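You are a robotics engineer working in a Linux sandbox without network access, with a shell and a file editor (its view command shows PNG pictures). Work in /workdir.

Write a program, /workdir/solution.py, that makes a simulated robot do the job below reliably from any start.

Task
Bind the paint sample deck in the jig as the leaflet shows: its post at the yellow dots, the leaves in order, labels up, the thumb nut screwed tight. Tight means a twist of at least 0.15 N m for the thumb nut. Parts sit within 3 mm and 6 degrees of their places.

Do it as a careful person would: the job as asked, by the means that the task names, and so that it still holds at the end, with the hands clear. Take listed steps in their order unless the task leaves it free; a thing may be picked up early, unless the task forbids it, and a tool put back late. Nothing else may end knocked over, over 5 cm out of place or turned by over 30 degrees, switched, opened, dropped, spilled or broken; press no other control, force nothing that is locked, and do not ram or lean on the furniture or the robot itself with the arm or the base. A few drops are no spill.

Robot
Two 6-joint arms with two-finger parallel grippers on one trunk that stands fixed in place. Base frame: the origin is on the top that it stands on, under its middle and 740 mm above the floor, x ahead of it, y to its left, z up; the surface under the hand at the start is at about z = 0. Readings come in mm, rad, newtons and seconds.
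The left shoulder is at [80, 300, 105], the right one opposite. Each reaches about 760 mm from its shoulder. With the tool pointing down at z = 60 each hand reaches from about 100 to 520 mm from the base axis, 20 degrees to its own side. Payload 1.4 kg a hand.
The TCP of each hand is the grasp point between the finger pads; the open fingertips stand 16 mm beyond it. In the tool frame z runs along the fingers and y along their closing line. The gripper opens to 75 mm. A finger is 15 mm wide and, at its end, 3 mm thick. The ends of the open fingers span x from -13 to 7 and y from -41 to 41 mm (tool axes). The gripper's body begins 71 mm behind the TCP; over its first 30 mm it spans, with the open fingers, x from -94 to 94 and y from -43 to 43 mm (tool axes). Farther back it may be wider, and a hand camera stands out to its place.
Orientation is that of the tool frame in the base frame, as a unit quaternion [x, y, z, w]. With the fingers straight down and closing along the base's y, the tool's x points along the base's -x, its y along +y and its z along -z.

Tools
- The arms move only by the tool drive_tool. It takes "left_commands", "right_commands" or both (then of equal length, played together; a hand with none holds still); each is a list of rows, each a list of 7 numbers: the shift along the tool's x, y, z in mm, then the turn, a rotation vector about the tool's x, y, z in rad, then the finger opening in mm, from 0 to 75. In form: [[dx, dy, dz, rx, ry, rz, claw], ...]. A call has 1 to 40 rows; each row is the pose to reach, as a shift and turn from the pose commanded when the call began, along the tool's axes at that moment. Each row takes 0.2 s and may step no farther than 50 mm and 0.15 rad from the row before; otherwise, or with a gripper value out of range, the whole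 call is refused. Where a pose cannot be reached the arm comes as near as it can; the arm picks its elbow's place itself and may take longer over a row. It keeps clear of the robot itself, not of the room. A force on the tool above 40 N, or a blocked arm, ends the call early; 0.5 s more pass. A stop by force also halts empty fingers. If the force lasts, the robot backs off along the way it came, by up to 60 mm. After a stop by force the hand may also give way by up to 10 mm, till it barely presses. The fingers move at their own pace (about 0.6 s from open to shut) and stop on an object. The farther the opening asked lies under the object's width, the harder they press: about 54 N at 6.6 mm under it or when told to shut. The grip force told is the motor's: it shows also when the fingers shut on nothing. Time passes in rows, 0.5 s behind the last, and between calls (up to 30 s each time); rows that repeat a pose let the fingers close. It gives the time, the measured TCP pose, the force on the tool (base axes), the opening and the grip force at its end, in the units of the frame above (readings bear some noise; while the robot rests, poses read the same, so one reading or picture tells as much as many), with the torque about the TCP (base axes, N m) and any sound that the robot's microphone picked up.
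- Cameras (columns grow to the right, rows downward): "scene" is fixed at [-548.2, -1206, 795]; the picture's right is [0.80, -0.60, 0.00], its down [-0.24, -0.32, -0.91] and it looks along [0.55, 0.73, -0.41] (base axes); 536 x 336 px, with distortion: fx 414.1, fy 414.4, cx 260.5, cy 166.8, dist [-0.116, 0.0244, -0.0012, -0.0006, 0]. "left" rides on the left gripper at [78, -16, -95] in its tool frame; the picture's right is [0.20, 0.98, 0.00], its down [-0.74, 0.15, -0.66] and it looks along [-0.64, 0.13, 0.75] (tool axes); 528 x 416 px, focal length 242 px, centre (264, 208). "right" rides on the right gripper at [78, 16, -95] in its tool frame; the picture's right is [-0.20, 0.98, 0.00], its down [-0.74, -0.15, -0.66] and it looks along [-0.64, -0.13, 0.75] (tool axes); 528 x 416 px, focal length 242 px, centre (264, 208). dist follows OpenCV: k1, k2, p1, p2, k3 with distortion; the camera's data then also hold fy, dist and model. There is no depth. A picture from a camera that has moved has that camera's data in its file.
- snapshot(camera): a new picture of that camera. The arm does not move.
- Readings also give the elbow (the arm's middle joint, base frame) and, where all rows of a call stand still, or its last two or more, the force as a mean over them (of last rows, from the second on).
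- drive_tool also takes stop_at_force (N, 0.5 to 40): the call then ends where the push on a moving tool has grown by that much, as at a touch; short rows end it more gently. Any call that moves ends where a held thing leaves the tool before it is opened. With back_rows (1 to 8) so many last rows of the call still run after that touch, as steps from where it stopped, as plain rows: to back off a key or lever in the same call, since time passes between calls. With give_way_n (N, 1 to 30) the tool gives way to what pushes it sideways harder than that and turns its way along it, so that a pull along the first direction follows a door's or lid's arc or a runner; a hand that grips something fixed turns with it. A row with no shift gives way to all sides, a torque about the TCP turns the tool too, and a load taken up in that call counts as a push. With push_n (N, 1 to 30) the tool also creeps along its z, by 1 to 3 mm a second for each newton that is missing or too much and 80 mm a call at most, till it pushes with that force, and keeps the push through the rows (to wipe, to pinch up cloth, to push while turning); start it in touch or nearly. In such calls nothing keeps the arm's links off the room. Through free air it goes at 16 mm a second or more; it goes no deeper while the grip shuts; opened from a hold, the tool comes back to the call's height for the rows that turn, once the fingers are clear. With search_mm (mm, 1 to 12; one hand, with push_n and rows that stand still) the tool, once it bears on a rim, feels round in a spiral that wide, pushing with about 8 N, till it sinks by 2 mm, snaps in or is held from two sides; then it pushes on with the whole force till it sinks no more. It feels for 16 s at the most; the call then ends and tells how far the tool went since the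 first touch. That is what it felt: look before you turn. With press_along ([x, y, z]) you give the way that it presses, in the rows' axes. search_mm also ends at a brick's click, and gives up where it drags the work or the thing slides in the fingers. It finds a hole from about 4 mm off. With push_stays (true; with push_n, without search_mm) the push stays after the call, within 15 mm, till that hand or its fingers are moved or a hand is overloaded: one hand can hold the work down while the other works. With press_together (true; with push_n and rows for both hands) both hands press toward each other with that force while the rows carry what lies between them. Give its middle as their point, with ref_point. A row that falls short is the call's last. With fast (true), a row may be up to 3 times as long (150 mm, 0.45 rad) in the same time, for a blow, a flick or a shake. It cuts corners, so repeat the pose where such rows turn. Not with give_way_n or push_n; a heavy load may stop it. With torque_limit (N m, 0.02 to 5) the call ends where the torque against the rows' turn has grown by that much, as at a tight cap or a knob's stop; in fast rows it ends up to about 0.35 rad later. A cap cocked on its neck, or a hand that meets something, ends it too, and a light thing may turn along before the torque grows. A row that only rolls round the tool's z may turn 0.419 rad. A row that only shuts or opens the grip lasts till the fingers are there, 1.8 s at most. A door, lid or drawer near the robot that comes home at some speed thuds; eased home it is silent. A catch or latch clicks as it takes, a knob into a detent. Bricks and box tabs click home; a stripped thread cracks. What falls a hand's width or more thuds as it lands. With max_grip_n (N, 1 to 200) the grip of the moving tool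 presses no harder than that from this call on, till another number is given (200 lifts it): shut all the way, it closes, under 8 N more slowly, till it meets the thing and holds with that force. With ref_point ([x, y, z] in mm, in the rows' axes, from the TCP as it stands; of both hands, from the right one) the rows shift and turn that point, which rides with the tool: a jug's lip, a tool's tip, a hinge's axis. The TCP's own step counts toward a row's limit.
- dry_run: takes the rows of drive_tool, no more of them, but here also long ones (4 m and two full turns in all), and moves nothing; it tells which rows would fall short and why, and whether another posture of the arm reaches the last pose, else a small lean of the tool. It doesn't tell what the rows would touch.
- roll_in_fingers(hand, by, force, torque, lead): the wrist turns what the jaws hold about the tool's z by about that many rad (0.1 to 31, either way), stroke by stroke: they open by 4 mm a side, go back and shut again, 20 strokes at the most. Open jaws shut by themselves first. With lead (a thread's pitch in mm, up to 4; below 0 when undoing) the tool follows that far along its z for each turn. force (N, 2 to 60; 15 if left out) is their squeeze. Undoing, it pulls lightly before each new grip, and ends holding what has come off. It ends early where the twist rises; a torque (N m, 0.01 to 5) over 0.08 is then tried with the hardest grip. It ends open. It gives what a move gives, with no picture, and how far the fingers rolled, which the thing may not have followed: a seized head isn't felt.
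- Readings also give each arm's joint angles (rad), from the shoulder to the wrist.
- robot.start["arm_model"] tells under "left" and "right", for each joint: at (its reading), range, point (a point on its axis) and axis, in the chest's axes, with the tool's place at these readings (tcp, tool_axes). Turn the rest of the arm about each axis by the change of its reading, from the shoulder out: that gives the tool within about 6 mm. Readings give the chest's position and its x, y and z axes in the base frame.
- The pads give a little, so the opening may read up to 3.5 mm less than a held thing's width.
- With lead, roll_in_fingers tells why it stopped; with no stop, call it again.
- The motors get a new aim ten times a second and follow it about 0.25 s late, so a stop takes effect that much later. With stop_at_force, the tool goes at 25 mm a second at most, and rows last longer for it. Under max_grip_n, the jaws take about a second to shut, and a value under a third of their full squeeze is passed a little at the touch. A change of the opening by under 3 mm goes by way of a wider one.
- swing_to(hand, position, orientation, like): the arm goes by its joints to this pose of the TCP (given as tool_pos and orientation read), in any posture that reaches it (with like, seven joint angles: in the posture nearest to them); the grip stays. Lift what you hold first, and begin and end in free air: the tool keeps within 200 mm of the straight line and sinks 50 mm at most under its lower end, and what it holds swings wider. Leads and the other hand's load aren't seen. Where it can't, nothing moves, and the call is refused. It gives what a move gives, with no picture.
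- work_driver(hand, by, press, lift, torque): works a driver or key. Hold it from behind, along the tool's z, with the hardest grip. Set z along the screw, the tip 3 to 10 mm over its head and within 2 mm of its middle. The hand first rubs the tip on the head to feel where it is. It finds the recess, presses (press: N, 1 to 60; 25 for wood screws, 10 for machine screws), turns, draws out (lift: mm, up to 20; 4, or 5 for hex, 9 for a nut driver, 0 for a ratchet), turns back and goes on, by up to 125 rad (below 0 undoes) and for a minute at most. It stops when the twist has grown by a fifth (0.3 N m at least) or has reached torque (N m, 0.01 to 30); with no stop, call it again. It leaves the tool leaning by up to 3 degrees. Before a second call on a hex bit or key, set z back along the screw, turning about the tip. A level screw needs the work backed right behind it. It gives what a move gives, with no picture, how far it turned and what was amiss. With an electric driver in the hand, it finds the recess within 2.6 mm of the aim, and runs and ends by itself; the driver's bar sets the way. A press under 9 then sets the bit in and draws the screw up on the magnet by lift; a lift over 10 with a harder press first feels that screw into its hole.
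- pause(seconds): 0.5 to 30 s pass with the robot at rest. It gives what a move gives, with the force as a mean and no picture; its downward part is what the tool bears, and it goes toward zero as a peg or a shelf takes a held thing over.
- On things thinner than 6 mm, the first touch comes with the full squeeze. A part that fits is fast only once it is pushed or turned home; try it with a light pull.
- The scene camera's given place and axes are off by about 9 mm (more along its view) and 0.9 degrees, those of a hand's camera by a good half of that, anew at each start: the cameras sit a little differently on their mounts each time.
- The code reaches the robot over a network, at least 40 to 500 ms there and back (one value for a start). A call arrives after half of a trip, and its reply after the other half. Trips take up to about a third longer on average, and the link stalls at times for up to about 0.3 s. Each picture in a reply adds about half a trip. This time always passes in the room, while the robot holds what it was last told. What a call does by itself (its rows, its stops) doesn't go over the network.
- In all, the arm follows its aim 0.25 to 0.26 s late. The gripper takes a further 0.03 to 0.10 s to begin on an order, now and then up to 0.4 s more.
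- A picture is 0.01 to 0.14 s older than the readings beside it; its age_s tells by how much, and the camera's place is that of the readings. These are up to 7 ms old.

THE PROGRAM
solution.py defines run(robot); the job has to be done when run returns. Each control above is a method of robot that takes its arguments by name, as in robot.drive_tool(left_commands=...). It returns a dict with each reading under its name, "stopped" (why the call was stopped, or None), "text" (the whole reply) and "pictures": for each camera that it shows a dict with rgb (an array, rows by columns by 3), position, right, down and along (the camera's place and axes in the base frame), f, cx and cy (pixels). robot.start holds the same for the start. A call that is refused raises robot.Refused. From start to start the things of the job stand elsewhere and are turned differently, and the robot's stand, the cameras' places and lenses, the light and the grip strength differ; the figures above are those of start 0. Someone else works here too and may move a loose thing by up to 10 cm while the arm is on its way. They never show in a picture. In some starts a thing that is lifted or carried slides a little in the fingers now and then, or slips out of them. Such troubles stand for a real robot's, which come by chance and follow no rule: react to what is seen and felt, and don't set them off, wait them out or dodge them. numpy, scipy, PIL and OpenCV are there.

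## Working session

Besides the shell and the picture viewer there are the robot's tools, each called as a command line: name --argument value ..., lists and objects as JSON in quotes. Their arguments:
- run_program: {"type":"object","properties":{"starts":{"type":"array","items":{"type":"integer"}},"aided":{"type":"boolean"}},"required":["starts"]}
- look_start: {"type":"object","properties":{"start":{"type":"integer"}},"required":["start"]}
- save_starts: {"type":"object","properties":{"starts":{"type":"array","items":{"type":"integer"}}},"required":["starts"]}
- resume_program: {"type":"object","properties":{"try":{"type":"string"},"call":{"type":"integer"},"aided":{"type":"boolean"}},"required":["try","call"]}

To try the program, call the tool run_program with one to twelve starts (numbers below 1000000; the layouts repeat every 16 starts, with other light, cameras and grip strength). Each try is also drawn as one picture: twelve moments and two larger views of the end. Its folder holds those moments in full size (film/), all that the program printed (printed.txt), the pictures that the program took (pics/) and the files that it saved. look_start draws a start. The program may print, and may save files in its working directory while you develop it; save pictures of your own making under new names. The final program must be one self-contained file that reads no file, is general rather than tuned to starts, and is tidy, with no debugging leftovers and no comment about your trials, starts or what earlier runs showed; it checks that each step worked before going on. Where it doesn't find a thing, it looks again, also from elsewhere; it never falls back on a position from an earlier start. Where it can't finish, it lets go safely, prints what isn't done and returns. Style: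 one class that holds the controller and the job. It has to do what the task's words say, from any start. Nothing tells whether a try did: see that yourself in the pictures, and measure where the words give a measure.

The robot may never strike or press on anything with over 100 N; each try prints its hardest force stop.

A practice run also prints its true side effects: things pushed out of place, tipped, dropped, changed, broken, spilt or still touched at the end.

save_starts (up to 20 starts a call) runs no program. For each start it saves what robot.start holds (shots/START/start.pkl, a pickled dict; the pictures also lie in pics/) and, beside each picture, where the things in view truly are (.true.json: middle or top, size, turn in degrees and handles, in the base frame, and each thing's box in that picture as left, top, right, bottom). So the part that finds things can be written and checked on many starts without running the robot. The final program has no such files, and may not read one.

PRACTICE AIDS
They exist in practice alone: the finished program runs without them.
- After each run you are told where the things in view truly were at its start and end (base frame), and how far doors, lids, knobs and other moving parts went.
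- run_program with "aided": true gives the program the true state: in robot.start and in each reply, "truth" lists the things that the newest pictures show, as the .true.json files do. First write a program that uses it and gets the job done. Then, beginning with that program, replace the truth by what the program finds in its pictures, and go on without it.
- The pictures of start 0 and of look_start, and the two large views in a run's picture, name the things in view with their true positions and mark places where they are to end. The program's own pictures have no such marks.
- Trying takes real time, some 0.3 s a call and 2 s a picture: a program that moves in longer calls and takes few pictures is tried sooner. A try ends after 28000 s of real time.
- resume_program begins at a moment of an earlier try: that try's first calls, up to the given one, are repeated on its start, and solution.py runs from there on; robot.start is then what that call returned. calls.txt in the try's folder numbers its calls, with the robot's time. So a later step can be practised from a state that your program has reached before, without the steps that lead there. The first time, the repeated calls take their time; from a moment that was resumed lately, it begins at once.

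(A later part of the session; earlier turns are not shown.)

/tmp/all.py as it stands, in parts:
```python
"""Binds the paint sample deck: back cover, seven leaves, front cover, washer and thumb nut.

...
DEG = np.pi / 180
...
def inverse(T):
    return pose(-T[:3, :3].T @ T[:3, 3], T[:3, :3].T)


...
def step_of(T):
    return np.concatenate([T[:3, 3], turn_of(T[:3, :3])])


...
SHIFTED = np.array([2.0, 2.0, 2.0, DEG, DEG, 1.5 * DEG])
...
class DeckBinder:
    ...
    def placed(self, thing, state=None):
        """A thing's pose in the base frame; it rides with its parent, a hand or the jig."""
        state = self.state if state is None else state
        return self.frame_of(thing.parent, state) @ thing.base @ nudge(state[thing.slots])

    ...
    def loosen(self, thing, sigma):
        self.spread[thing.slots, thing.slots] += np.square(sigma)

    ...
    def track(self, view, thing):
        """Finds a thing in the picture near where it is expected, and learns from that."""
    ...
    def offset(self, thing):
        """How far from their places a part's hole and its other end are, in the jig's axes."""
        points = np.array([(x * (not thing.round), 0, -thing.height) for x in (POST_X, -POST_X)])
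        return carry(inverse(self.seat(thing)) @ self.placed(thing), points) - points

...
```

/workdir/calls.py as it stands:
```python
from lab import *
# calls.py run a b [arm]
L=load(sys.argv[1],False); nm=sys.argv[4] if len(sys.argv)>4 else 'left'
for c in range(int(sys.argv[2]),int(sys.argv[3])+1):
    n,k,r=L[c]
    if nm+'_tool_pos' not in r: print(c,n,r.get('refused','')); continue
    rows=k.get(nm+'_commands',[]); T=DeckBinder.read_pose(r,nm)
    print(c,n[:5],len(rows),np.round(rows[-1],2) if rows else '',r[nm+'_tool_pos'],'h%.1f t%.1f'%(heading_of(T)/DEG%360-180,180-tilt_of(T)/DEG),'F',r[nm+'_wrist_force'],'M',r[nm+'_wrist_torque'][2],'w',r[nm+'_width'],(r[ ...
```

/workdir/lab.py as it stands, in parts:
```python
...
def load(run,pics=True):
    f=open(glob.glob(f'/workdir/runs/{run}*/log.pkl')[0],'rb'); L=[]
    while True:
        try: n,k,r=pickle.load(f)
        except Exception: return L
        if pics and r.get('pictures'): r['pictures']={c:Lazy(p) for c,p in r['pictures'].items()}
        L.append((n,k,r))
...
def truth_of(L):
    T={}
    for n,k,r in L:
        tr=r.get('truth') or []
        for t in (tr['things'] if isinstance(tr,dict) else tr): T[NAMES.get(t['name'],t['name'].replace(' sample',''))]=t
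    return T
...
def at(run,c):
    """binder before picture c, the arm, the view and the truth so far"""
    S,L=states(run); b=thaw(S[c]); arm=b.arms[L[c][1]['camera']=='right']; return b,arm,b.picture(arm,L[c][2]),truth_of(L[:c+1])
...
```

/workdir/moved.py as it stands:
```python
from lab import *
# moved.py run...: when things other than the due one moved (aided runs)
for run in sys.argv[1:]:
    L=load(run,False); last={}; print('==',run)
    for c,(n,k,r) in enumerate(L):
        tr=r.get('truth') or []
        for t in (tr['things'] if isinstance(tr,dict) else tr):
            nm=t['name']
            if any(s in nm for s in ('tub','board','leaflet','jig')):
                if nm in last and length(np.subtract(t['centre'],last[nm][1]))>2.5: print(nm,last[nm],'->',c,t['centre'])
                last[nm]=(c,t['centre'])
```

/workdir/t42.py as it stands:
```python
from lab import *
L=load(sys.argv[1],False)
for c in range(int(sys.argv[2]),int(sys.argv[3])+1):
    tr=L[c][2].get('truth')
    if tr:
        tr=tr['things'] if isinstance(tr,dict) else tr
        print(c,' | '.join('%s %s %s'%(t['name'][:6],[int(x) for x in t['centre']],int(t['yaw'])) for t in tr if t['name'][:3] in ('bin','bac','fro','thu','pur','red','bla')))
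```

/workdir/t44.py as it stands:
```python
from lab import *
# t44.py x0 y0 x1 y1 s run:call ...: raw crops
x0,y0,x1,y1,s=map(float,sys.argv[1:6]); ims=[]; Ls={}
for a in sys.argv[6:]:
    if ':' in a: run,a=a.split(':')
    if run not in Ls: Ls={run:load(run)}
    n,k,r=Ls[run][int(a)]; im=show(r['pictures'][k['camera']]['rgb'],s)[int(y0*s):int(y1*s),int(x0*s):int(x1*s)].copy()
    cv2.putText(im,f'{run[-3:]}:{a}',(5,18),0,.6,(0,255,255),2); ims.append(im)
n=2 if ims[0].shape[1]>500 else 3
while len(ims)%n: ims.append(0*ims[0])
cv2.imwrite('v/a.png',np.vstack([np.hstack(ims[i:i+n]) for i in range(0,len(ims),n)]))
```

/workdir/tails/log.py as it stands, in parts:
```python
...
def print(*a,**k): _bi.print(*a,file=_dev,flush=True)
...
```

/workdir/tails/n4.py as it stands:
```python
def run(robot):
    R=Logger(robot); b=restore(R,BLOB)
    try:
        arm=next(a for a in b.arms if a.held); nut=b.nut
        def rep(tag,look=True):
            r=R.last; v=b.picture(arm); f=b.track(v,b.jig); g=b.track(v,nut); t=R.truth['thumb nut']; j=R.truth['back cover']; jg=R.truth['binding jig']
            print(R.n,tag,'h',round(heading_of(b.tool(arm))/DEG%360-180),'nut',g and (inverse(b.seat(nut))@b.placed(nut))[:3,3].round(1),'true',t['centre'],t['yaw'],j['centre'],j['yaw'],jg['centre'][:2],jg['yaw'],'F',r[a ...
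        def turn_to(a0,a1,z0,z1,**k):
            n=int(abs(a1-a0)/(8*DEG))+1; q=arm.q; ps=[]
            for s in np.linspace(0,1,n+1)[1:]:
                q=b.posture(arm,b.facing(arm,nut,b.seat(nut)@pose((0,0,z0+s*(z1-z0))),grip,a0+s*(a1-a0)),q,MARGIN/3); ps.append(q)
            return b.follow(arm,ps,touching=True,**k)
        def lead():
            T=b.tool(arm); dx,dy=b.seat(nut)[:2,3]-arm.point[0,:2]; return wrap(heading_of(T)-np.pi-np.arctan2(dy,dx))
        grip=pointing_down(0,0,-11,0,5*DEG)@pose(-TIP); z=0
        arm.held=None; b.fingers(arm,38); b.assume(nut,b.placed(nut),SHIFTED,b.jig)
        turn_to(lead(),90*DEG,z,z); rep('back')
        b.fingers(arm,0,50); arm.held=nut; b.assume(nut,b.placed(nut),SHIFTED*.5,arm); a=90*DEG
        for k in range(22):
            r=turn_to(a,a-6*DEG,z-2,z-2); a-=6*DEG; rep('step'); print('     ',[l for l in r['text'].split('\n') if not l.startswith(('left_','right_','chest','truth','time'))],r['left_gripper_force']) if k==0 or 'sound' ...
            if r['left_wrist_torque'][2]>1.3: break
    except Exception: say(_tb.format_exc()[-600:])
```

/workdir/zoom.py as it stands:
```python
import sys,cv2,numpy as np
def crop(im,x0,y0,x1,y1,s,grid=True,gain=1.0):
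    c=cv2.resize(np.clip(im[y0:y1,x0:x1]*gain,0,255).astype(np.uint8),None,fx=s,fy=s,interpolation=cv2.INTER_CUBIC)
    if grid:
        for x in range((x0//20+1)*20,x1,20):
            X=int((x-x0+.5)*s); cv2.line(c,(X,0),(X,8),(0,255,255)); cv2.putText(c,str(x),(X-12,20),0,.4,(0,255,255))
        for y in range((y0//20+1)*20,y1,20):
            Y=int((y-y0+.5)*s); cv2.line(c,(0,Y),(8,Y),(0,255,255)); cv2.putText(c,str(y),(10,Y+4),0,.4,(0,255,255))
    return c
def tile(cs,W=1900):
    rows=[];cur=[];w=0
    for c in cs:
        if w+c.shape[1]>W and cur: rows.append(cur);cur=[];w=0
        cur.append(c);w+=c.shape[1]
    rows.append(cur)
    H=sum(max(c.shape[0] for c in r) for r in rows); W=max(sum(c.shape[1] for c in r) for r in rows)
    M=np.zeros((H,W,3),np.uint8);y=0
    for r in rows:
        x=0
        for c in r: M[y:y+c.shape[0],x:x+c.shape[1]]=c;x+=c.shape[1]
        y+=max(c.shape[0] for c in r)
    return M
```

View /workdir/v/a.png

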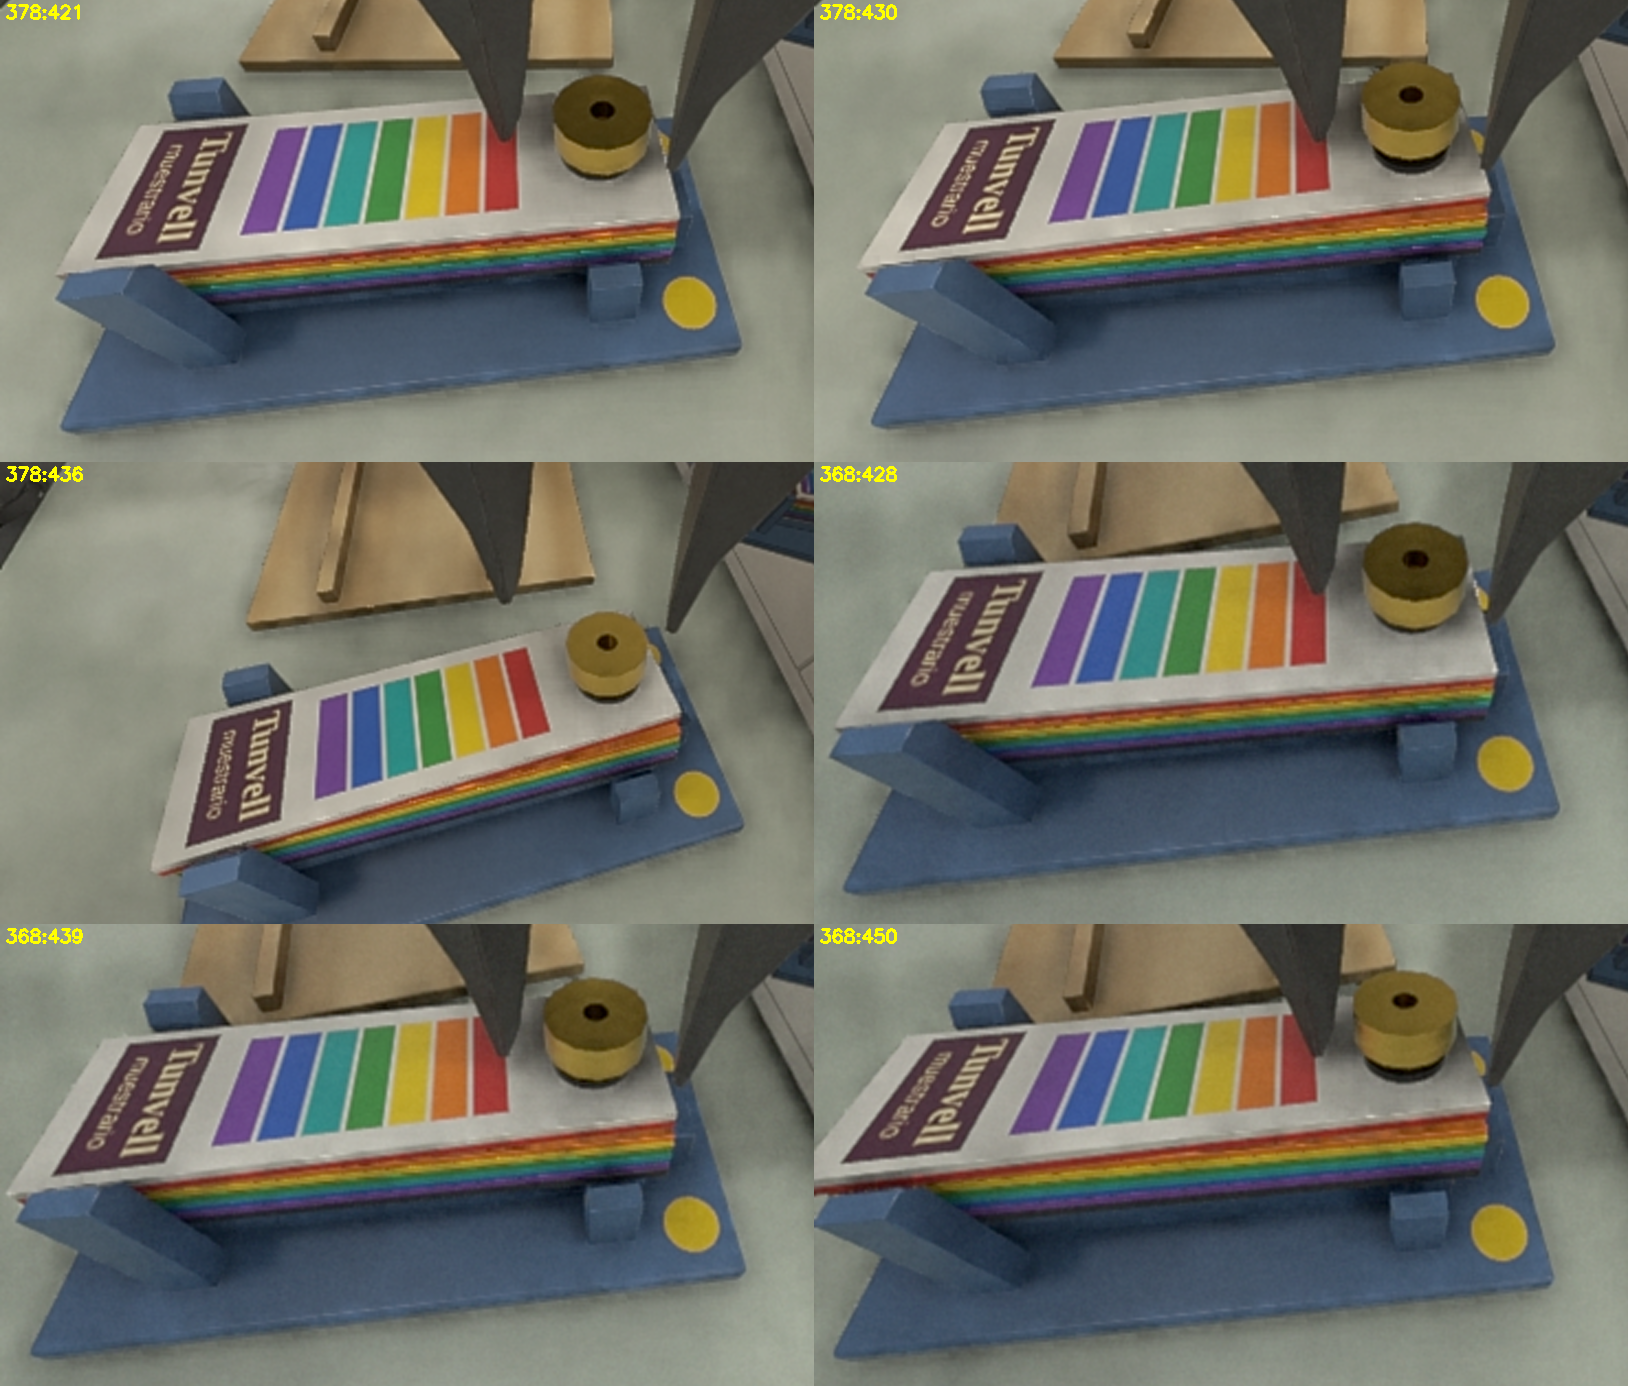

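```bash
cd /workdir; cat > t45.py <<'E'
from lab import *
L=load('032_start378',False)
for c in (417,418,419,426,427,428,429): print(c,L[c][2]['text'][:60].replace('\n',' '),L[c][2]['left_joint angles'],L[c][2]['left_wrist_torque'],L[c][2]['time_s'])
del L
for run,cs in (('032_start378',(383,392,402,411,421,430,436)),('032_start368',(398,407,417,428,439,450))):
  for c in cs:
    b,arm,v,tr=at(run,c); f=b.parts[-3]
    b.loosen(b.nut,.5*SHIFTED); b.track(v,b.nut); b.track(v,b.jig)
    b.loosen(f,SHIFTED*(1,1,1,3,1,1)); P=b.placed(f); fit=b.track(v,f)
    e=step_of(inverse(P)@b.placed(f))
    print(run,c,fit and (len(fit.index),round(fit.quality,2),round(fit.colour,2)),e[:3].round(1),(e[3:]/DEG).round(1),b.offset(b.nut)[0].round(1),tr['front cover']['centre'])
  _cache=__import__('lab')._cache; _cache.clear()
E
timeout 570 python3 t45.py
```

```text
417 time_s: 591.4 left_tool_pos: [387.2, 40.2, 78.7] left_orient [0.782, 0.489, 0.0, 1.403, 1.208, 1.592, -1.792] [-0.04, 0.11, 0.11] 591.4
418 time_s: 592.8 left_tool_pos: [386.9, 40.4, 78.3] left_orient [0.782, 0.489, 0.0, 1.405, 1.208, 1.592, -1.801] [0.03, -0.03, 0.04] 592.8
419 time_s: 596.8 left_tool_pos: [383.8, 40.5, 76.5] left_orient [0.642, 0.721, 0.0, 1.03, 1.351, 1.583, 0.375] [0.01, 0.0, -0.07] 596.8
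426 time_s: 613.0 left_tool_pos: [387.2, 40.7, 78.2] left_orient [0.782, 0.49, 0.0, 1.405, 1.203, 1.59, -1.766] [0.05, 0.1, 0.3] 613.0
427 time_s: 614.4 left_tool_pos: [386.5, 40.9, 76.7] left_orient [0.782, 0.489, 0.0, 1.412, 1.203, 1.588, -1.798] [0.01, -0.04, 0.06] 614.4
428 time_s: 618.6 left_tool_pos: [382.0, 40.9, 72.2] left_orient [0.644, 0.723, 0.0, 1.045, 1.342, 1.585, 0.379] [0.04, 0.01, -0.06] 618.6
429 time_s: 621.4 left_tool_pos: [383.8, 40.4, 77.1] left_orient [0.578, 0.48, 0.0, 1.419, 1.206, 1.583, 1.822] [0.05, 0.04, -0.03] 621.4
032_start378 383 (188, np.float64(0.82), np.float32(0.75)) [ 1.7 -1.   0.6] [-0.6 -0.3 -0.6] [ 0.3 -0.6  3.2] [330.0, 49.0, 52.0]
032_start378 392 (188, np.float64(0.82), np.float32(0.75)) [ 2.  -0.8  0.5] [-0.4 -0.3 -0.6] [ 1.1 -0.6  2.5] [331.0, 49.0, 52.0]
032_start378 402 (185, np.float64(0.82), np.float32(0.77)) [ 0.5 -0.6  0.3] [-0.4 -0.2 -0.3] [ 0.7 -0.6  1.9] [329.0, 50.0, 52.0]
032_start378 411 (181, np.float64(0.77), np.float32(0.77)) [ 0.6 -0.7  0.1] [-0.2 -0.2 -0.4] [ 1.  -0.9  1.4] [330.0, 50.0, 52.0]
032_start378 421 (190, np.float64(0.78), np.float32(0.74)) [ 1.2 -0.8  0.4] [-0.6  0.3 -0.1] [ 1.2 -0.8  0.9] [330.0, 49.0, 52.0]
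032_start378 430 (162, np.float64(0.75), np.float32(0.77)) [0.1 0.7 1.3] [-2.5 -0.4  0.9] [0.4 2.  2.2] [329.0, 52.0, 53.0]
032_start378 436 (209, np.float64(0.64), np.float32(0.82)) [0.6 0.4 3.2] [-2.9  0.4  1.6] [0.7 2.9 2.3] [329.0, 52.0, 55.0]
032_start368 398 (173, np.float64(0.74), np.float32(0.77)) [ 1.  -0.6  0.5] [-0.4  0.1 -0.4] [ 0.8 -0.7  2.6] [330.0, 50.0, 52.0]
032_start368 407 (23, np.float64(0.91), np.float32(0.81)) [ 0.4 -0.7 -0.6] [ 0.3  0.1 -1. ] [ 1.  -1.   2.1] [330.0, 50.0, 52.0]
032_start368 417 (173, np.float64(0.78), np.float32(0.77)) [ 1.  -0.6  0.4] [-0.2 -0.2 -0.6] [ 1.2 -1.1  1.6] [330.0, 50.0, 52.0]
032_start368 428 (178, np.float64(0.77), np.float32(0.75)) [ 1.1 -0.7  0.5] [-0.2 -0.3 -0.8] [ 1.2 -1.3  1. ] [330.0, 50.0, 52.0]
032_start368 439 (158, np.float64(0.75), np.float32(0.78)) [-0.6  0.   1.3] [-1.5 -0.4  0.6] [-0.1  1.2  1.2] [328.0, 51.0, 53.0]
032_start368 450 (195, np.float64(0.7), np.float32(0.78)) [0.6 1.3 3.9] [-7.4  0.6  1.2] [1.4 4.9 2.6] [330.0, 52.0, 56.0]
```

```bash
cd /workdir; cat mkresume.py; cat tails/log.py; ls tails; cat build.py ed.py; awk '/thumb nut call/{f=1} f' runs/032_start376/dev.txt | head -16 | cut -c1-170;  timeout 100 python3 calls.py 032_start376 350 362 right | cut -c1-220
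```

```text
from lab import *
import base64
b,L=replay(sys.argv[1],int(sys.argv[2]))
d=dict(b.__dict__); d.pop('robot')
for a in b.arms: a.view=None
for t in b.things[1:]: t.shape=t.probes=None
print([t.name for t in b.stack],[a.held and a.held.name for a in b.arms])
open('tails/blob.py','w').write('BLOB=%r\n'%base64.b64encode(pickle.dumps(d)))
import pickle as _pk, traceback as _tb, time as _time
np.set_printoptions(precision=2,suppress=True,linewidth=200)
class Logger:
    def __init__(s,r):
        s.r=r; s._l={}; s.start=r.start; s.Refused=r.Refused; s.f=open('log.pkl','wb'); s.n=0; s.t=r.start.get('time_s',0); s.truth={}; s.put('start',{},r.start)
    def put(s,name,kw,rep):
        d=dict(rep)
        if d.get('pictures'): d['pictures']={c:{**p,'rgb':cv2.imencode('.png',np.ascontiguousarray(p['rgb']),[cv2.IMWRITE_PNG_COMPRESSION,1])[1].tobytes()} for c,p in d['pictures'].items()}
        s.t=d.get('time_s',s.t); s.last={**getattr(s,'_l',{}),**rep} if name!='start' else dict(rep); s._l=s.last
        tr=d.get('truth') or []
        for t in (tr['things'] if isinstance(tr,dict) else tr): s.truth[t['name']]=t
        _pk.dump((name,kw,d),s.f); s.f.flush()
    def __getattr__(s,name):
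        def call(**kw):
            try: rep=getattr(s.r,name)(**kw)
            except s.Refused as e:
                s.put(name,kw,{'refused':str(e)}); print('REFUSED',name,str(e)[:200]); raise
            s.n+=1; s.put(name,kw,rep)
            if s.n>2000: raise KeyError('ABORT')
            if rep.get('stopped'): print('  #%d STOP'%s.n,name,str(rep['stopped'])[:160])
            return rep
        return call
import builtins as _bi, base64 as _b64
_dev=open('dev.txt','w')
def print(*a,**k): _bi.print(*a,file=_dev,flush=True)
def say(*a): print(*a); _bi.print(*a)
def restore(R,blob):
    b=DeckBinder.__new__(DeckBinder); b.__dict__.update(_pk.loads(_b64.b64decode(blob))); b.robot=R
    for t,(n,shape,probes) in zip(b.things,THINGS):
        if t is not b.jig: t.shape,t.probes=shape,probes
    return b
blob.py
collect.py
e1.py
fr.py
j1.py
j2.py
j3.py
k1.py
k2.py
k3.py
log.py
n1.py
n2.py
n3.py
n4.py
import sys,glob
"""build.py [tail files]: concatenates src/*.py (and dev tails) to solution.py"""
s=''.join(open(f).read() for f in sorted(glob.glob('/workdir/src/*.py')))
for f in sys.argv[1:]: s+='\n'+open(f).read()
open('/workdir/solution.py','w').write(s); compile(s,'s','exec'); print(len(s.splitlines()),'lines')
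def sub(f,a,b,n=1):
    f='/workdir/src/'+f; s=open(f).read(); assert s.count(a)>=1,(f,a); open(f,'w').write(s.replace(a,b) if n==0 else s.replace(a,b,n))
def between(f,a,b,new):
    f='/workdir/src/'+f; s=open(f).read(); i=s.index(a); j=s.index(b,i) if b else len(s); open(f,'w').write(s[:i]+new+s[j:])
import glob
def S(a,b,n=1):
    fs=[f.split('/')[-1] for f in sorted(glob.glob('/workdir/src/*.py')) if a in open(f).read()]; assert fs,a
    for f in fs[:1 if n==1 else None]: sub(f,a,b,n)
def B(a,b,new):
    fs=[f.split('/')[-1] for f in sorted(glob.glob('/workdir/src/*.py')) if a in open(f).read()]; assert fs,a; between(fs[0],a,b,new)
thumb nut call 338 t 431 cpu 32
  dry (row 11: the arm would meet the robot's body; short by 26.0 mm and 0.052 rad; no clear pos
  dry (row 11: the arm would meet the robot's body; short by 23.0 mm and 0.07 rad; no clear post
  dry (row 11: the arm would meet the robot's body; short by 26.0 mm and 0.052 rad; no clear pos
  dry (row 11: the arm would meet the robot's body; short by 23.0 mm and 0.07 rad; no clear post
  dry (row 14: the arm would meet the robot's body; short by 8.0 mm and 0.0 rad; no clear postur
  plan right 123 35 [ 246.27 -361.49   12.67] 1 [  3.  -1. -10.] 19.0
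    355 lifted 36/100/100 - - [-140.7 -408.5  -25.4] [ 2.2 -0.6] [247.0, -357.0, 36.0] -61.0
  grip [ 1.5  0.8 -2.2 -0.7  0.1 -0. ] 24.9 in hand [ 1.2 -0.3 -2.2 -0.8  0.9  0.2] 1.0
  stage [262.72 -36.82  19.95] -127.54409891787591
  #356 STOP drive_tool stopped in row 20 (right hand): the force on the tool passed its limit at 40 N (the readings are from after the stop); the commanded pose is now th
  plan right 54 15 [257.98 -41.94  38.07] 0 [ -1.   0. -11.] 19.0
    371 lifted 43/93/95 147/69/78 - [-121.1  -86.4  -30.6] [0.1 0.2] [265.0, -37.0, 33.0] -137.0
  grip [-0.3  0.1 -0.5 -0.4  0.1  0.1] 24.6 in hand [-1.1 -0.  -0.2 -0.1  0.   0.1] 0.93
    373 aside 44/90/92 256/91/95 17/88/100 [ -1.8 -62.1  19.4] [-0.7  0.1] [385.0, -13.0, 92.0] -135.0
    375 over 44/90/84 151/89/94 22/77/100 [ 0.7 -2.3 10. ] [-0.1  0.1] [387.0, 47.0, 82.0] -130.0
350 drive 4 [-9.38  0.38 13.18 -0.   -0.01  0.   45.  ] [245.4, -356.2, 13.6] h125.3 t33.9 F [-2.0, 2.8, 6.6] M -0.08 w 45.1 
351 drive 2 [ 0.95 -0.33 -0.94  0.01  0.    0.   45.  ] [245.9, -355.4, 13.5] h125.3 t34.0 F [0.2, 1.6, 3.5] M -0.04 w 45.1 
352 drive 2 [-0.22 -0.5  -0.05 -0.01  0.   -0.   45.  ] [244.8, -356.4, 13.6] h125.1 t34.1 F [-4.9, -1.7, 8.9] M 0.33 w 44.8 
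353 drive 3 [0. 0. 0. 0. 0. 0. 0.] [247.5, -355.1, 13.9] h124.4 t34.2 F [-2.4, -1.2, 5.5] M 0.13 w 24.9 
354 drive 4 [ 21.15  -2.28 -30.24   0.02   0.01   0.02   0.  ] [246.8, -356.0, 43.2] h124.4 t34.2 F [-0.3, 0.8, -4.0] M -0.08 w 24.9 
355 snapshot 
356 drive 20 [-207.69 -182.33 -140.79   -0.52   -0.31    1.1     0.  ] [270.2, -42.9, 54.0] h53.6 t15.9 F [-0.8, -0.9, -0.8] M 0.01 w 24.9 stopped in row 20 (right hand): the forc
357 swing 0  [270.4, -43.0, 53.9] h53.5 t15.9 F [-0.3, 0.4, 0.9] M -0.02 w 24.9 
358 swing 0  [270.4, -43.0, 53.9] h53.5 t15.9 F [-0.1, 0.5, 0.2] M -0.01 w 24.9 
359 drive 8 [-7.1   2.52 35.17 -0.01  0.02 -0.01  0.  ] [268.1, -45.6, 48.8] h53.6 t15.7 F [4.5, 2.8, 14.9] M -0.1 w 24.9 
360 drive 3 [ 0.  0.  0.  0.  0.  0. 41.] [273.2, -50.6, 49.1] h53.2 t15.7 F [5.4, 0.9, 14.6] M -0.22 w 40.6 
361 drive 6 [ 26.5   -7.16 -72.72   0.02  -0.09   0.01  41.  ] [271.4, -53.0, 88.6] h53.1 t13.0 F [3.0, 3.9, -0.3] M 0.02 w 40.9 
362 dry_run 
```

```bash
cd /workdir; grep -n snapshot runs/032_start376/calls.txt | sed -n 1,400p | awk -F: '$1>355 && $1<375' | cut -c1-80; timeout 100 python3 t44.py 0 0 528 416 1.5 032_start376:365 367; timeout 100 python3 -c "
from lab import *
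L=load('032_start376',False)
T=truth_of(L[:372])
for k,t in T.items(): print(k,t['centre'],t['size'],t['yaw'])
"
```

```text
364:364 464.2 s snapshot
366:366 466.8 s snapshot
371:371 473.0 s snapshot
373:373 476.6 s snapshot
jig [330.0, 50.0, 31.0] [90.0, 190.0, 61.0] -90.0
back cover [329.0, 50.0, 46.0] [46.0, 150.0, 39.0] -90.0
purple leaf [329.0, 50.0, 31.0] [46.0, 150.0, 3.0] -90.0
blue leaf [330.0, 50.0, 34.0] [46.0, 150.0, 3.0] -90.0
teal leaf [329.0, 50.0, 37.0] [46.0, 150.0, 3.0] -90.0
green leaf [329.0, 50.0, 40.0] [46.0, 150.0, 3.0] -90.0
yellow leaf [329.0, 50.0, 43.0] [46.0, 150.0, 3.0] -90.0
orange leaf [329.0, 50.0, 46.0] [46.0, 150.0, 3.0] -90.0
red leaf [329.0, 51.0, 49.0] [46.0, 150.0, 3.0] -90.0
front cover [329.0, 51.0, 52.0] [46.0, 150.0, 3.0] -89.0
washer [386.0, 50.0, 55.0] [22.0, 21.0, 3.0] 176.0
thumb nut [265.0, -37.0, 33.0] [26.0, 26.0, 13.0] -137.0
cover board [380.0, -213.0, 12.0] [340.0, 170.0, 24.0] -179.0
leaf board [311.0, 312.0, 9.0] [340.0, 170.0, 18.0] -85.0Traceback (most recent call last):
  File "/workdir/t44.py", line 7, in <module>
    n,k,r=Ls[run][int(a)]; im=show(r['pictures'][k['camera']]['rgb'],s)[int(y0*s):int(y1*s),int(x0*s):int(x1*s)].copy()
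                                                 ~^^^^^^^^^^
KeyError: 'camera'
Traceback (most recent call last):
  File "<string>", line 5, in <module>
    for k,t in T.items(): print(k,t['centre'],t['size'],t['yaw'])
                                              ~^^^^^^^^
KeyError: 'size'
```

View /workdir/runs/032_start376/film.png

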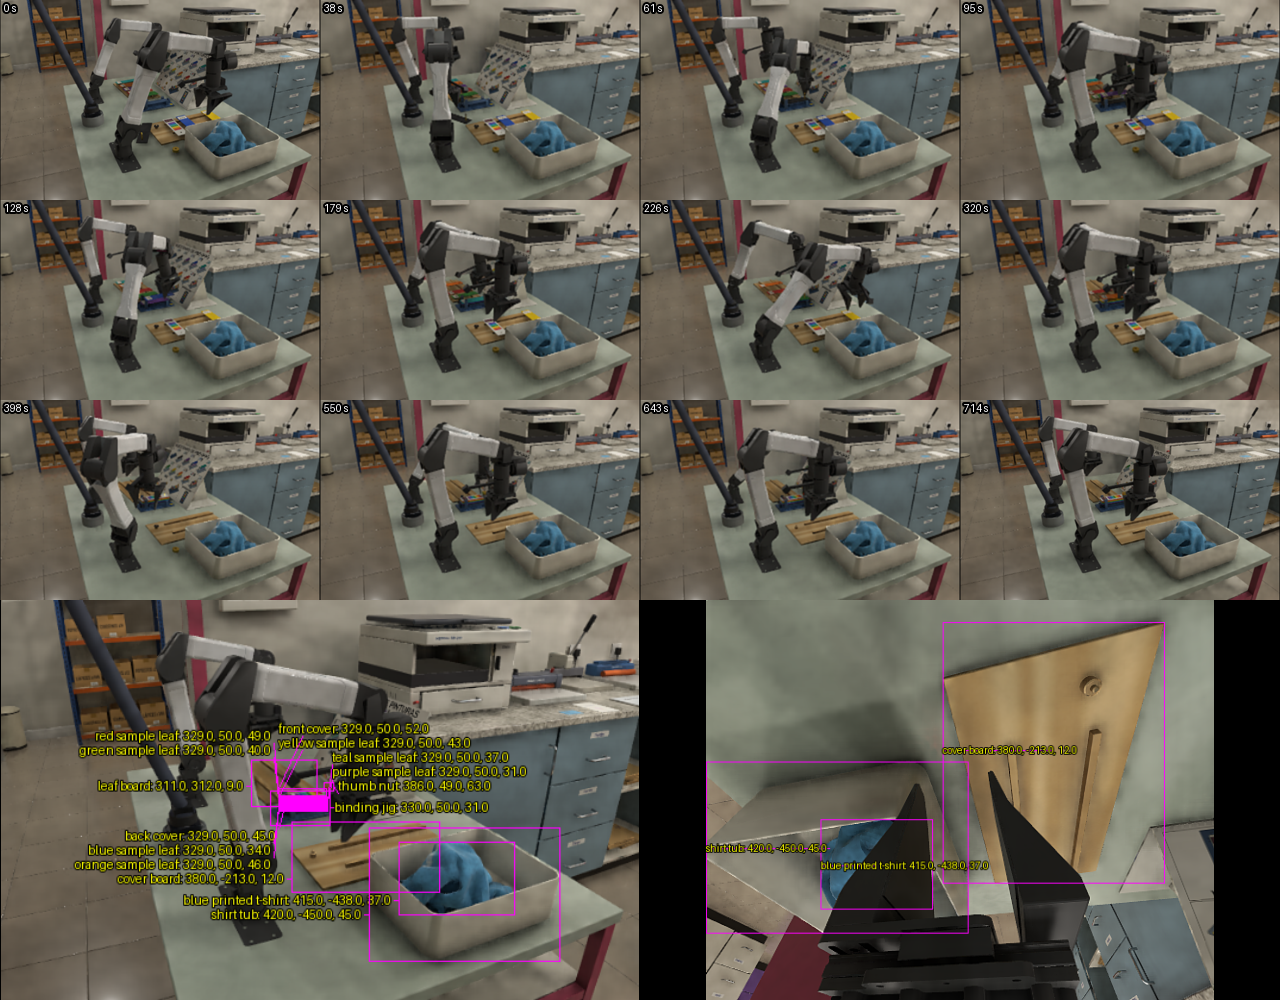

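```bash
cd /workdir; timeout 100 python3 t44.py 0 0 528 416 1.3 032_start376:364 366 371 373; timeout 100 python3 t42.py 032_start376 354 364 | cut -c1-260
```

```text
354 bindin [330, 50, 31] -90 | back c [329, 50, 46] -90 | purple [329, 50, 31] -90 | red sa [329, 51, 49] -90 | front  [329, 51, 52] -89 | black  [386, 50, 55] 176 | thumb  [247, -357, 36] -61
355 bindin [330, 50, 31] -90 | back c [329, 50, 46] -90 | purple [329, 50, 31] -90 | red sa [329, 51, 49] -90 | front  [329, 51, 52] -89 | black  [386, 50, 55] 176 | thumb  [247, -357, 36] -61
356 bindin [330, 50, 31] -90 | back c [329, 50, 46] -90 | purple [329, 50, 31] -90 | red sa [329, 51, 49] -90 | front  [329, 51, 52] -89 | black  [386, 50, 55] 176 | thumb  [264, -33, 35] -132
357 bindin [330, 50, 31] -90 | back c [329, 50, 46] -90 | purple [329, 50, 31] -90 | red sa [329, 51, 49] -90 | front  [329, 51, 52] -89 | black  [386, 50, 55] 176 | thumb  [264, -33, 35] -132
358 bindin [330, 50, 31] -90 | back c [329, 50, 46] -90 | purple [329, 50, 31] -90 | red sa [329, 51, 49] -90 | front  [329, 51, 52] -89 | black  [386, 50, 55] 176 | thumb  [264, -33, 35] -132
359 bindin [330, 50, 31] -90 | back c [329, 50, 46] -90 | purple [329, 50, 31] -90 | red sa [329, 51, 49] -90 | front  [329, 51, 52] -89 | black  [386, 50, 55] 176 | thumb  [262, -37, 31] -132
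360 bindin [330, 50, 31] -90 | back c [329, 50, 46] -90 | purple [329, 50, 31] -90 | red sa [329, 51, 49] -90 | front  [329, 51, 52] -89 | black  [386, 50, 55] 176 | thumb  [266, -35, 7] -137
361 bindin [330, 50, 31] -90 | back c [329, 50, 46] -90 | purple [329, 50, 31] -90 | red sa [329, 51, 49] -90 | front  [329, 51, 52] -89 | black  [386, 50, 55] 176 | thumb  [266, -35, 7] -137
362 bindin [330, 50, 31] -90 | back c [329, 50, 46] -90 | purple [329, 50, 31] -90 | red sa [329, 51, 49] -90 | front  [329, 51, 52] -89 | black  [386, 50, 55] 176 | thumb  [266, -35, 7] -137
363 bindin [330, 50, 31] -90 | back c [329, 50, 46] -90 | purple [329, 50, 31] -90 | red sa [329, 51, 49] -90 | front  [329, 51, 52] -89 | black  [386, 50, 55] 176 | thumb  [266, -35, 7] -137
364 bindin [330, 50, 31] -90 | back c [329, 50, 46] -90 | purple [329, 50, 31] -90 | red sa [329, 51, 49] -90 | front  [329, 51, 52] -89 | black  [386, 50, 55] 176 | thumb  [266, -35, 7] -137
```

View /workdir/v/a.png

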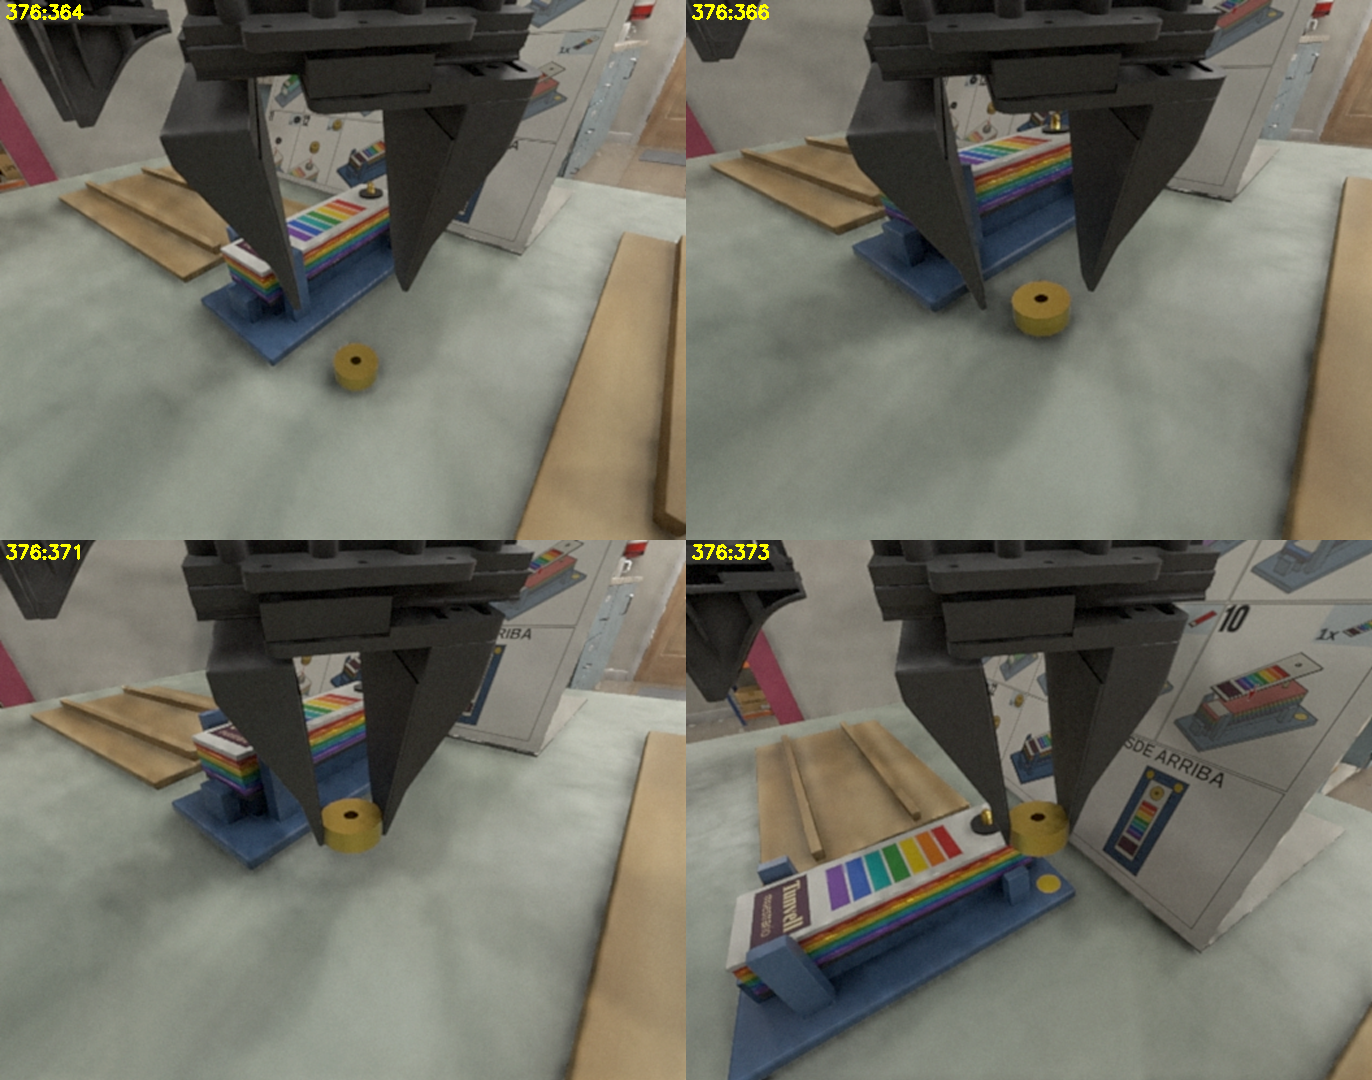

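```bash
cd /workdir; timeout 100 python3 moved.py 032_start383 2>&1 | head -20 | cut -c1-200;  awk '/thumb nut call/{f=1} f' runs/032_start383/dev.txt | grep -v "miss \[" | head -48 | cut -c1-170; echo ...;  awk '/thumb nut call/{f=1} f' runs/032_start383/dev.txt | grep -E "plan|Trouble|stage|grip|tighten|done" | cut -c1-150
```

```text
== 032_start383
binding jig (115, [280.0, 50.0, 31.0]) -> 116 [229.0, 69.0, 31.0]
thumb nut call 419 t 629 cpu 64
  dry (row 7: the arm would meet the robot's body; short by 9.0 mm and 0.122 rad; no clear postu
  dry (row 5: the arm would meet the robot's body; short by 29.0 mm and 0.122 rad; no clear post
  plan right 16 70 [ 151.38 -284.66   15.81] 38 [-4.  3. -8.] 19.0
    432 lifted 45/77/98 - - [-130.9 -353.2  -23.9] [-15.4 -34. ] [156.0, -284.0, 36.0] -147.0
  grip [ 3.4 -0.4 -3.7 -0.2  0.2 -0.2] 25.0 in hand [ 3.4 -0.1 -3.5 -0.7 -1.1 -0.9] 0.78
  stage [267.84 -44.35  19.95] 152.39625326927853
  #433 STOP drive_tool stopped in row 16 (right hand): the held thing left the tool; the commanded pose is now the measured one
Trouble: the thumb nut slipped out of the fingers.
   at 435
  plan right 133 10 [309.85 -62.54   7.16] 3 [ -1.  -0. -11.] 19.0
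  plan right 135 10 [308.2  -62.55   9.98] 1 [ -0.   1. -11.] 19.0
    453 lifted 47/65/99 78/92/92 - [  24.2 -132.3  -32.6] [-0.7  0.8] [311.0, -61.0, 34.0] -52.0
  grip [-0.2 -1.4 -3.3 -0.3 -0.  -0. ] 25.0 in hand [-0.6  0.3 -3.1  0.6 -0.7 -0.1] 0.66
    455 aside 47/61/89 332/83/97 30/76/100 [-0.9  0.4 15.8] [-0.6  0.9] [285.0, 70.0, 91.0] -56.0
    457 over 47/57/82 326/80/99 - [0.2 1.3 1.8] [-0.7  0.2] [286.0, 71.0, 77.0] -56.0
    466 aim 47/59/85 324/83/98 - [-1.5 -2.2 -0.1] [-0.7  0. ] [284.0, 68.0, 75.0] -56.0
    475 aim 47/57/81 324/82/98 - [-1.2 -1.5  1.9] [-0.2 -0.5] [284.0, 69.0, 77.0] -56.0
    484 aim 47/57/84 322/83/98 - [-2.6 -3.6  0.7] [ 0.2 -0.9] [283.0, 66.0, 76.0] -56.0
    486 sunk 47/61/87 322/84/98 - [-2.4 -3.7 -3.8] [-0.5 -0.7] [283.0, 67.0, 71.0] -56.0
  FELT [ 1.15 -2.24  2.5 ]
    488 up 46/58/92 323/82/98 - [-1.  -1.1  2.7] [ 0.7 -1.3] [285.0, 69.0, 77.0] -56.0
    497 aim 47/57/82 326/81/98 - [-0.9  2.6  3.1] [ 0.2 -0.3] [285.0, 73.0, 78.0] -56.0
    499 sunk 47/61/79 325/80/98 - [-0.2  3.8 -3.7] [-0.5  0. ] [285.0, 74.0, 72.0] -56.0
  MISS [ 1.34 -2.62  2.92]
    501 up 47/57/89 326/79/99 - [0.5 4.9 1.6] [ 0.1 -0.6] [286.0, 75.0, 76.0] -56.0
    510 aim 47/59/81 324/84/99 - [ 0.1  3.9 -2.6] [-0.1 -0.6] [286.0, 74.0, 72.0] -56.0
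    519 aim 47/55/91 324/79/98 - [ 0.2  4.7 -1.8] [ 1.  -1.5] [286.0, 75.0, 73.0] -56.0
    525 aim 47/57/82 324/80/99 10/80/100 [-0.4  3.8  0.1] [ 0.4 -1.1] [285.0, 74.0, 75.0] -56.0
    527 sunk 48/58/95 324/79/98 - [ 0.4  5.1 -3.5] [ 0.4 -1.1] [286.0, 75.0, 72.0] -56.0
  MISS [ 1.36 -2.66  2.96]
    529 up 47/59/89 325/80/99 14/71/100 [1.1 5.8 0.8] [ 0.9 -1.5] [287.0, 76.0, 76.0] -56.0
    538 aim 46/56/90 323/80/98 - [-1.6  3.2  0.6] [ 1.5 -1.1] [284.0, 73.0, 75.0] -56.0
    540 sunk 47/55/83 324/83/98 - [-1.2  3.9 -3.4] [ 1. -1.] [284.0, 74.0, 72.0] -57.0
  MISS [ 1.37 -2.67  2.97]
    542 up 48/58/90 323/80/98 17/88/100 [-0.7  5.1  3.3] [ 2.  -1.5] [285.0, 75.0, 78.0] -56.0
    548 aim 47/53/81 324/80/98 - [-0.5  2.3 -0.6] [ 0.4 -1. ] [285.0, 72.0, 74.0] -56.0
    550 sunk 47/59/83 324/83/98 - [-0.3  2.5 -3.5] [ 0.2 -1. ] [285.0, 73.0, 72.0] -56.0
  MISS [ 1.38 -2.7   3.  ]
    552 up 48/60/90 324/79/98 - [0.5 3.9 1.5] [ 0.9 -1.5] [286.0, 74.0, 76.0] -56.0
Trouble: the thumb nut won't go over the post.
   at 552
    554 aside 47/61/92 332/81/97 30/80/100 [-1.7  1.8 23.1] [ 0.4 -0.7] [284.0, 72.0, 98.0] -56.0
    556 over 47/59/96 332/81/97 - [ 0.7  2.8 12.1] [ 0.7 -0.6] [286.0, 73.0, 87.0] -56.0
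    565 aim 47/55/82 324/81/98 - [-1.  -0.9  2.7] [ 0.4 -0.6] [285.0, 69.0, 78.0] -57.0
    574 aim 47/59/92 323/82/98 - [-1.4 -1.9  3.1] [ 0.5 -0.6] [284.0, 68.0, 78.0] -57.0
    583 aim 47/55/88 322/79/97 - [-1.6 -2.6  1.1] [ 0.7 -0.7] [284.0, 67.0, 76.0] -57.0
    585 sunk 47/57/84 324/81/97 - [-1.1 -1.9 -4. ] [ 0.2 -0.6] [285.0, 68.0, 71.0] -57.0
...
  plan right 16 70 [ 151.38 -284.66   15.81] 38 [-4.  3. -8.] 19.0
  grip [ 3.4 -0.4 -3.7 -0.2  0.2 -0.2] 25.0 in hand [ 3.4 -0.1 -3.5 -0.7 -1.1 -0.9] 0.78
  stage [267.84 -44.35  19.95] 152.39625326927853
Trouble: the thumb nut slipped out of the fingers.
  plan right 133 10 [309.85 -62.54   7.16] 3 [ -1.  -0. -11.] 19.0
  plan right 135 10 [308.2  -62.55   9.98] 1 [ -0.   1. -11.] 19.0
  grip [-0.2 -1.4 -3.3 -0.3 -0.  -0. ] 25.0 in hand [-0.6  0.3 -3.1  0.6 -0.7 -0.1] 0.66
Trouble: the thumb nut won't go over the post.
Trouble: the thumb nut won't go over the post.
Trouble: the thumb nut won't go over the post.
Trouble: the thumb nut won't go over the post.
Trouble: the thumb nut won't go over the post.
Trouble: the thumb nut won't go over the post.
Trouble: the thumb nut won't go over the post.
Trouble: the thumb nut won't go over the post.
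Trouble: the thumb nut won't go over the post.
    1009 done 68/69/98 130/79/88 - [-0.9  0.6 -2.5] [-0.3  0.5] [285.0, 70.0, 63.0] 117.0
  tighten left 110.0 -110.0 0
Trouble: the thumb nut isn't on the post.
  tighten left 110.0 -110.0 0
Trouble: the thumb nut isn't on the post.
  plan left -13 10 [302.44  62.84  35.25] 28 [ -1.   1. -11.] 9.0
  tighten left 110.0 -110.0 0
Trouble: the thumb nut isn't on the post.
  tighten left 110.0 -110.0 0
Trouble: the thumb nut isn't on the post.
  tighten left 110.0 -110.0 0
Trouble: the thumb nut isn't on the post.
  tighten left 110.0 -110.0 0
Trouble: the thumb nut isn't on the post.
  tighten left 110.0 -110.0 0
Trouble: the thumb nut isn't on the post.
Not done: thumb nut
```

```bash
cd /workdir; grep -n snapshot runs/032_start383/calls.txt | awk -F: '($1>433 && $1<458)|| ($1>1000 && $1<1025)' | cut -c1-40 | tr '\n' ' '; grep -B12 "1009 done" runs/032_start383/dev.txt | cut -c1-150;  timeout 100 python3 t42.py 032_start383 1003 1010 | cut -c150-260; timeout 100 python3 t44.py 160 130 380 320 2.4 032_start383:437 440 444 446 449 453 455 1009 1012
```

```text
437:437 657.8 s snapshot 440:440 663.5 s snapshot 442:442 665.4 s snapshot 445:445 669.0 s snapshot 447:447 671.2 s snapshot 453:453 679.5 s snapshot 455:455 682.8 s snapshot 457:457 684.4 s snapshot 1002:1002 1312.0 s snapshot 1004:1004 1315.0 s snapshot 1009:1009 1325.2 s snapshot 1012:1012 1333.7 s snapshot 1014:1014 1336.7 s snapshot 1016:1016 1341.0 s snapshot 1018:1018 1345.8 s snapshot 1020:1020 1348.8 s snapshot 1022:1022 1353.2 s snapshot         miss [-0.1 -0. ]
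    989 sunk 45/66/91 325/79/99 - [ 0.1  2.2 -1.9] [0.1 0.6] [286.0, 73.0, 71.0] -71.0
  MISS [ 0.72 -1.27  1.47]
    991 up 44/68/96 326/79/98 - [0.3 2.9 4.3] [0.8 0. ] [286.0, 74.0, 78.0] -71.0
    995 aim 45/64/85 325/80/99 - [-1.2  1.1  1.6] [0.5 0.4] [284.0, 72.0, 75.0] -72.0
        miss [ 0.4 -0.4]
    997 sunk 45/62/89 324/77/98 - [-1.3  0.8 -2. ] [0.3 0.7] [284.0, 72.0, 71.0] -72.0
  MISS [ 0.74 -1.3   1.5 ]
    999 up 45/60/91 326/78/98 - [-0.4  2.9  5.9] [ 1.3 -0.1] [285.0, 73.0, 80.0] -72.0
    1002 aim 45/64/85 325/80/98 - [0.3 1.  4.6] [ 0.8 -0.3] [286.0, 72.0, 78.0] -72.0
        miss [0.2 0.2]
    1004 sunk 45/64/88 324/82/98 - [ 0.7 -0.3 -4.7] [-0.3  0.2] [286.0, 71.0, 69.0] -72.0
    1009 done 68/69/98 130/79/88 - [-0.9  0.6 -2.5] [-0.3  0.5] [285.0, 70.0, 63.0] 117.0
87, 70, 55] 167 | thumb  [286, 71, 69] -72
87, 70, 55] 167 | thumb  [286, 71, 69] -72
86, 70, 55] 144 | thumb  [286, 71, 63] 157
85, 70, 55] 143 | thumb  [285, 70, 63] 117
85, 70, 55] 143 | thumb  [285, 70, 63] 117
85, 70, 55] 143 | thumb  [285, 70, 63] 117
85, 70, 63] 117
85, 70, 63] 117Traceback (most recent call last):
  File "/workdir/t44.py", line 7, in <module>
    n,k,r=Ls[run][int(a)]; im=show(r['pictures'][k['camera']]['rgb'],s)[int(y0*s):int(y1*s),int(x0*s):int(x1*s)].copy()
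                                                 ~^^^^^^^^^^
KeyError: 'camera'
```

```bash
cd /workdir; timeout 100 python3 t44.py 150 130 370 320 2.4 032_start383:437 440 442 445 447 453 455 1009 1012
```

```text
(no output)
```

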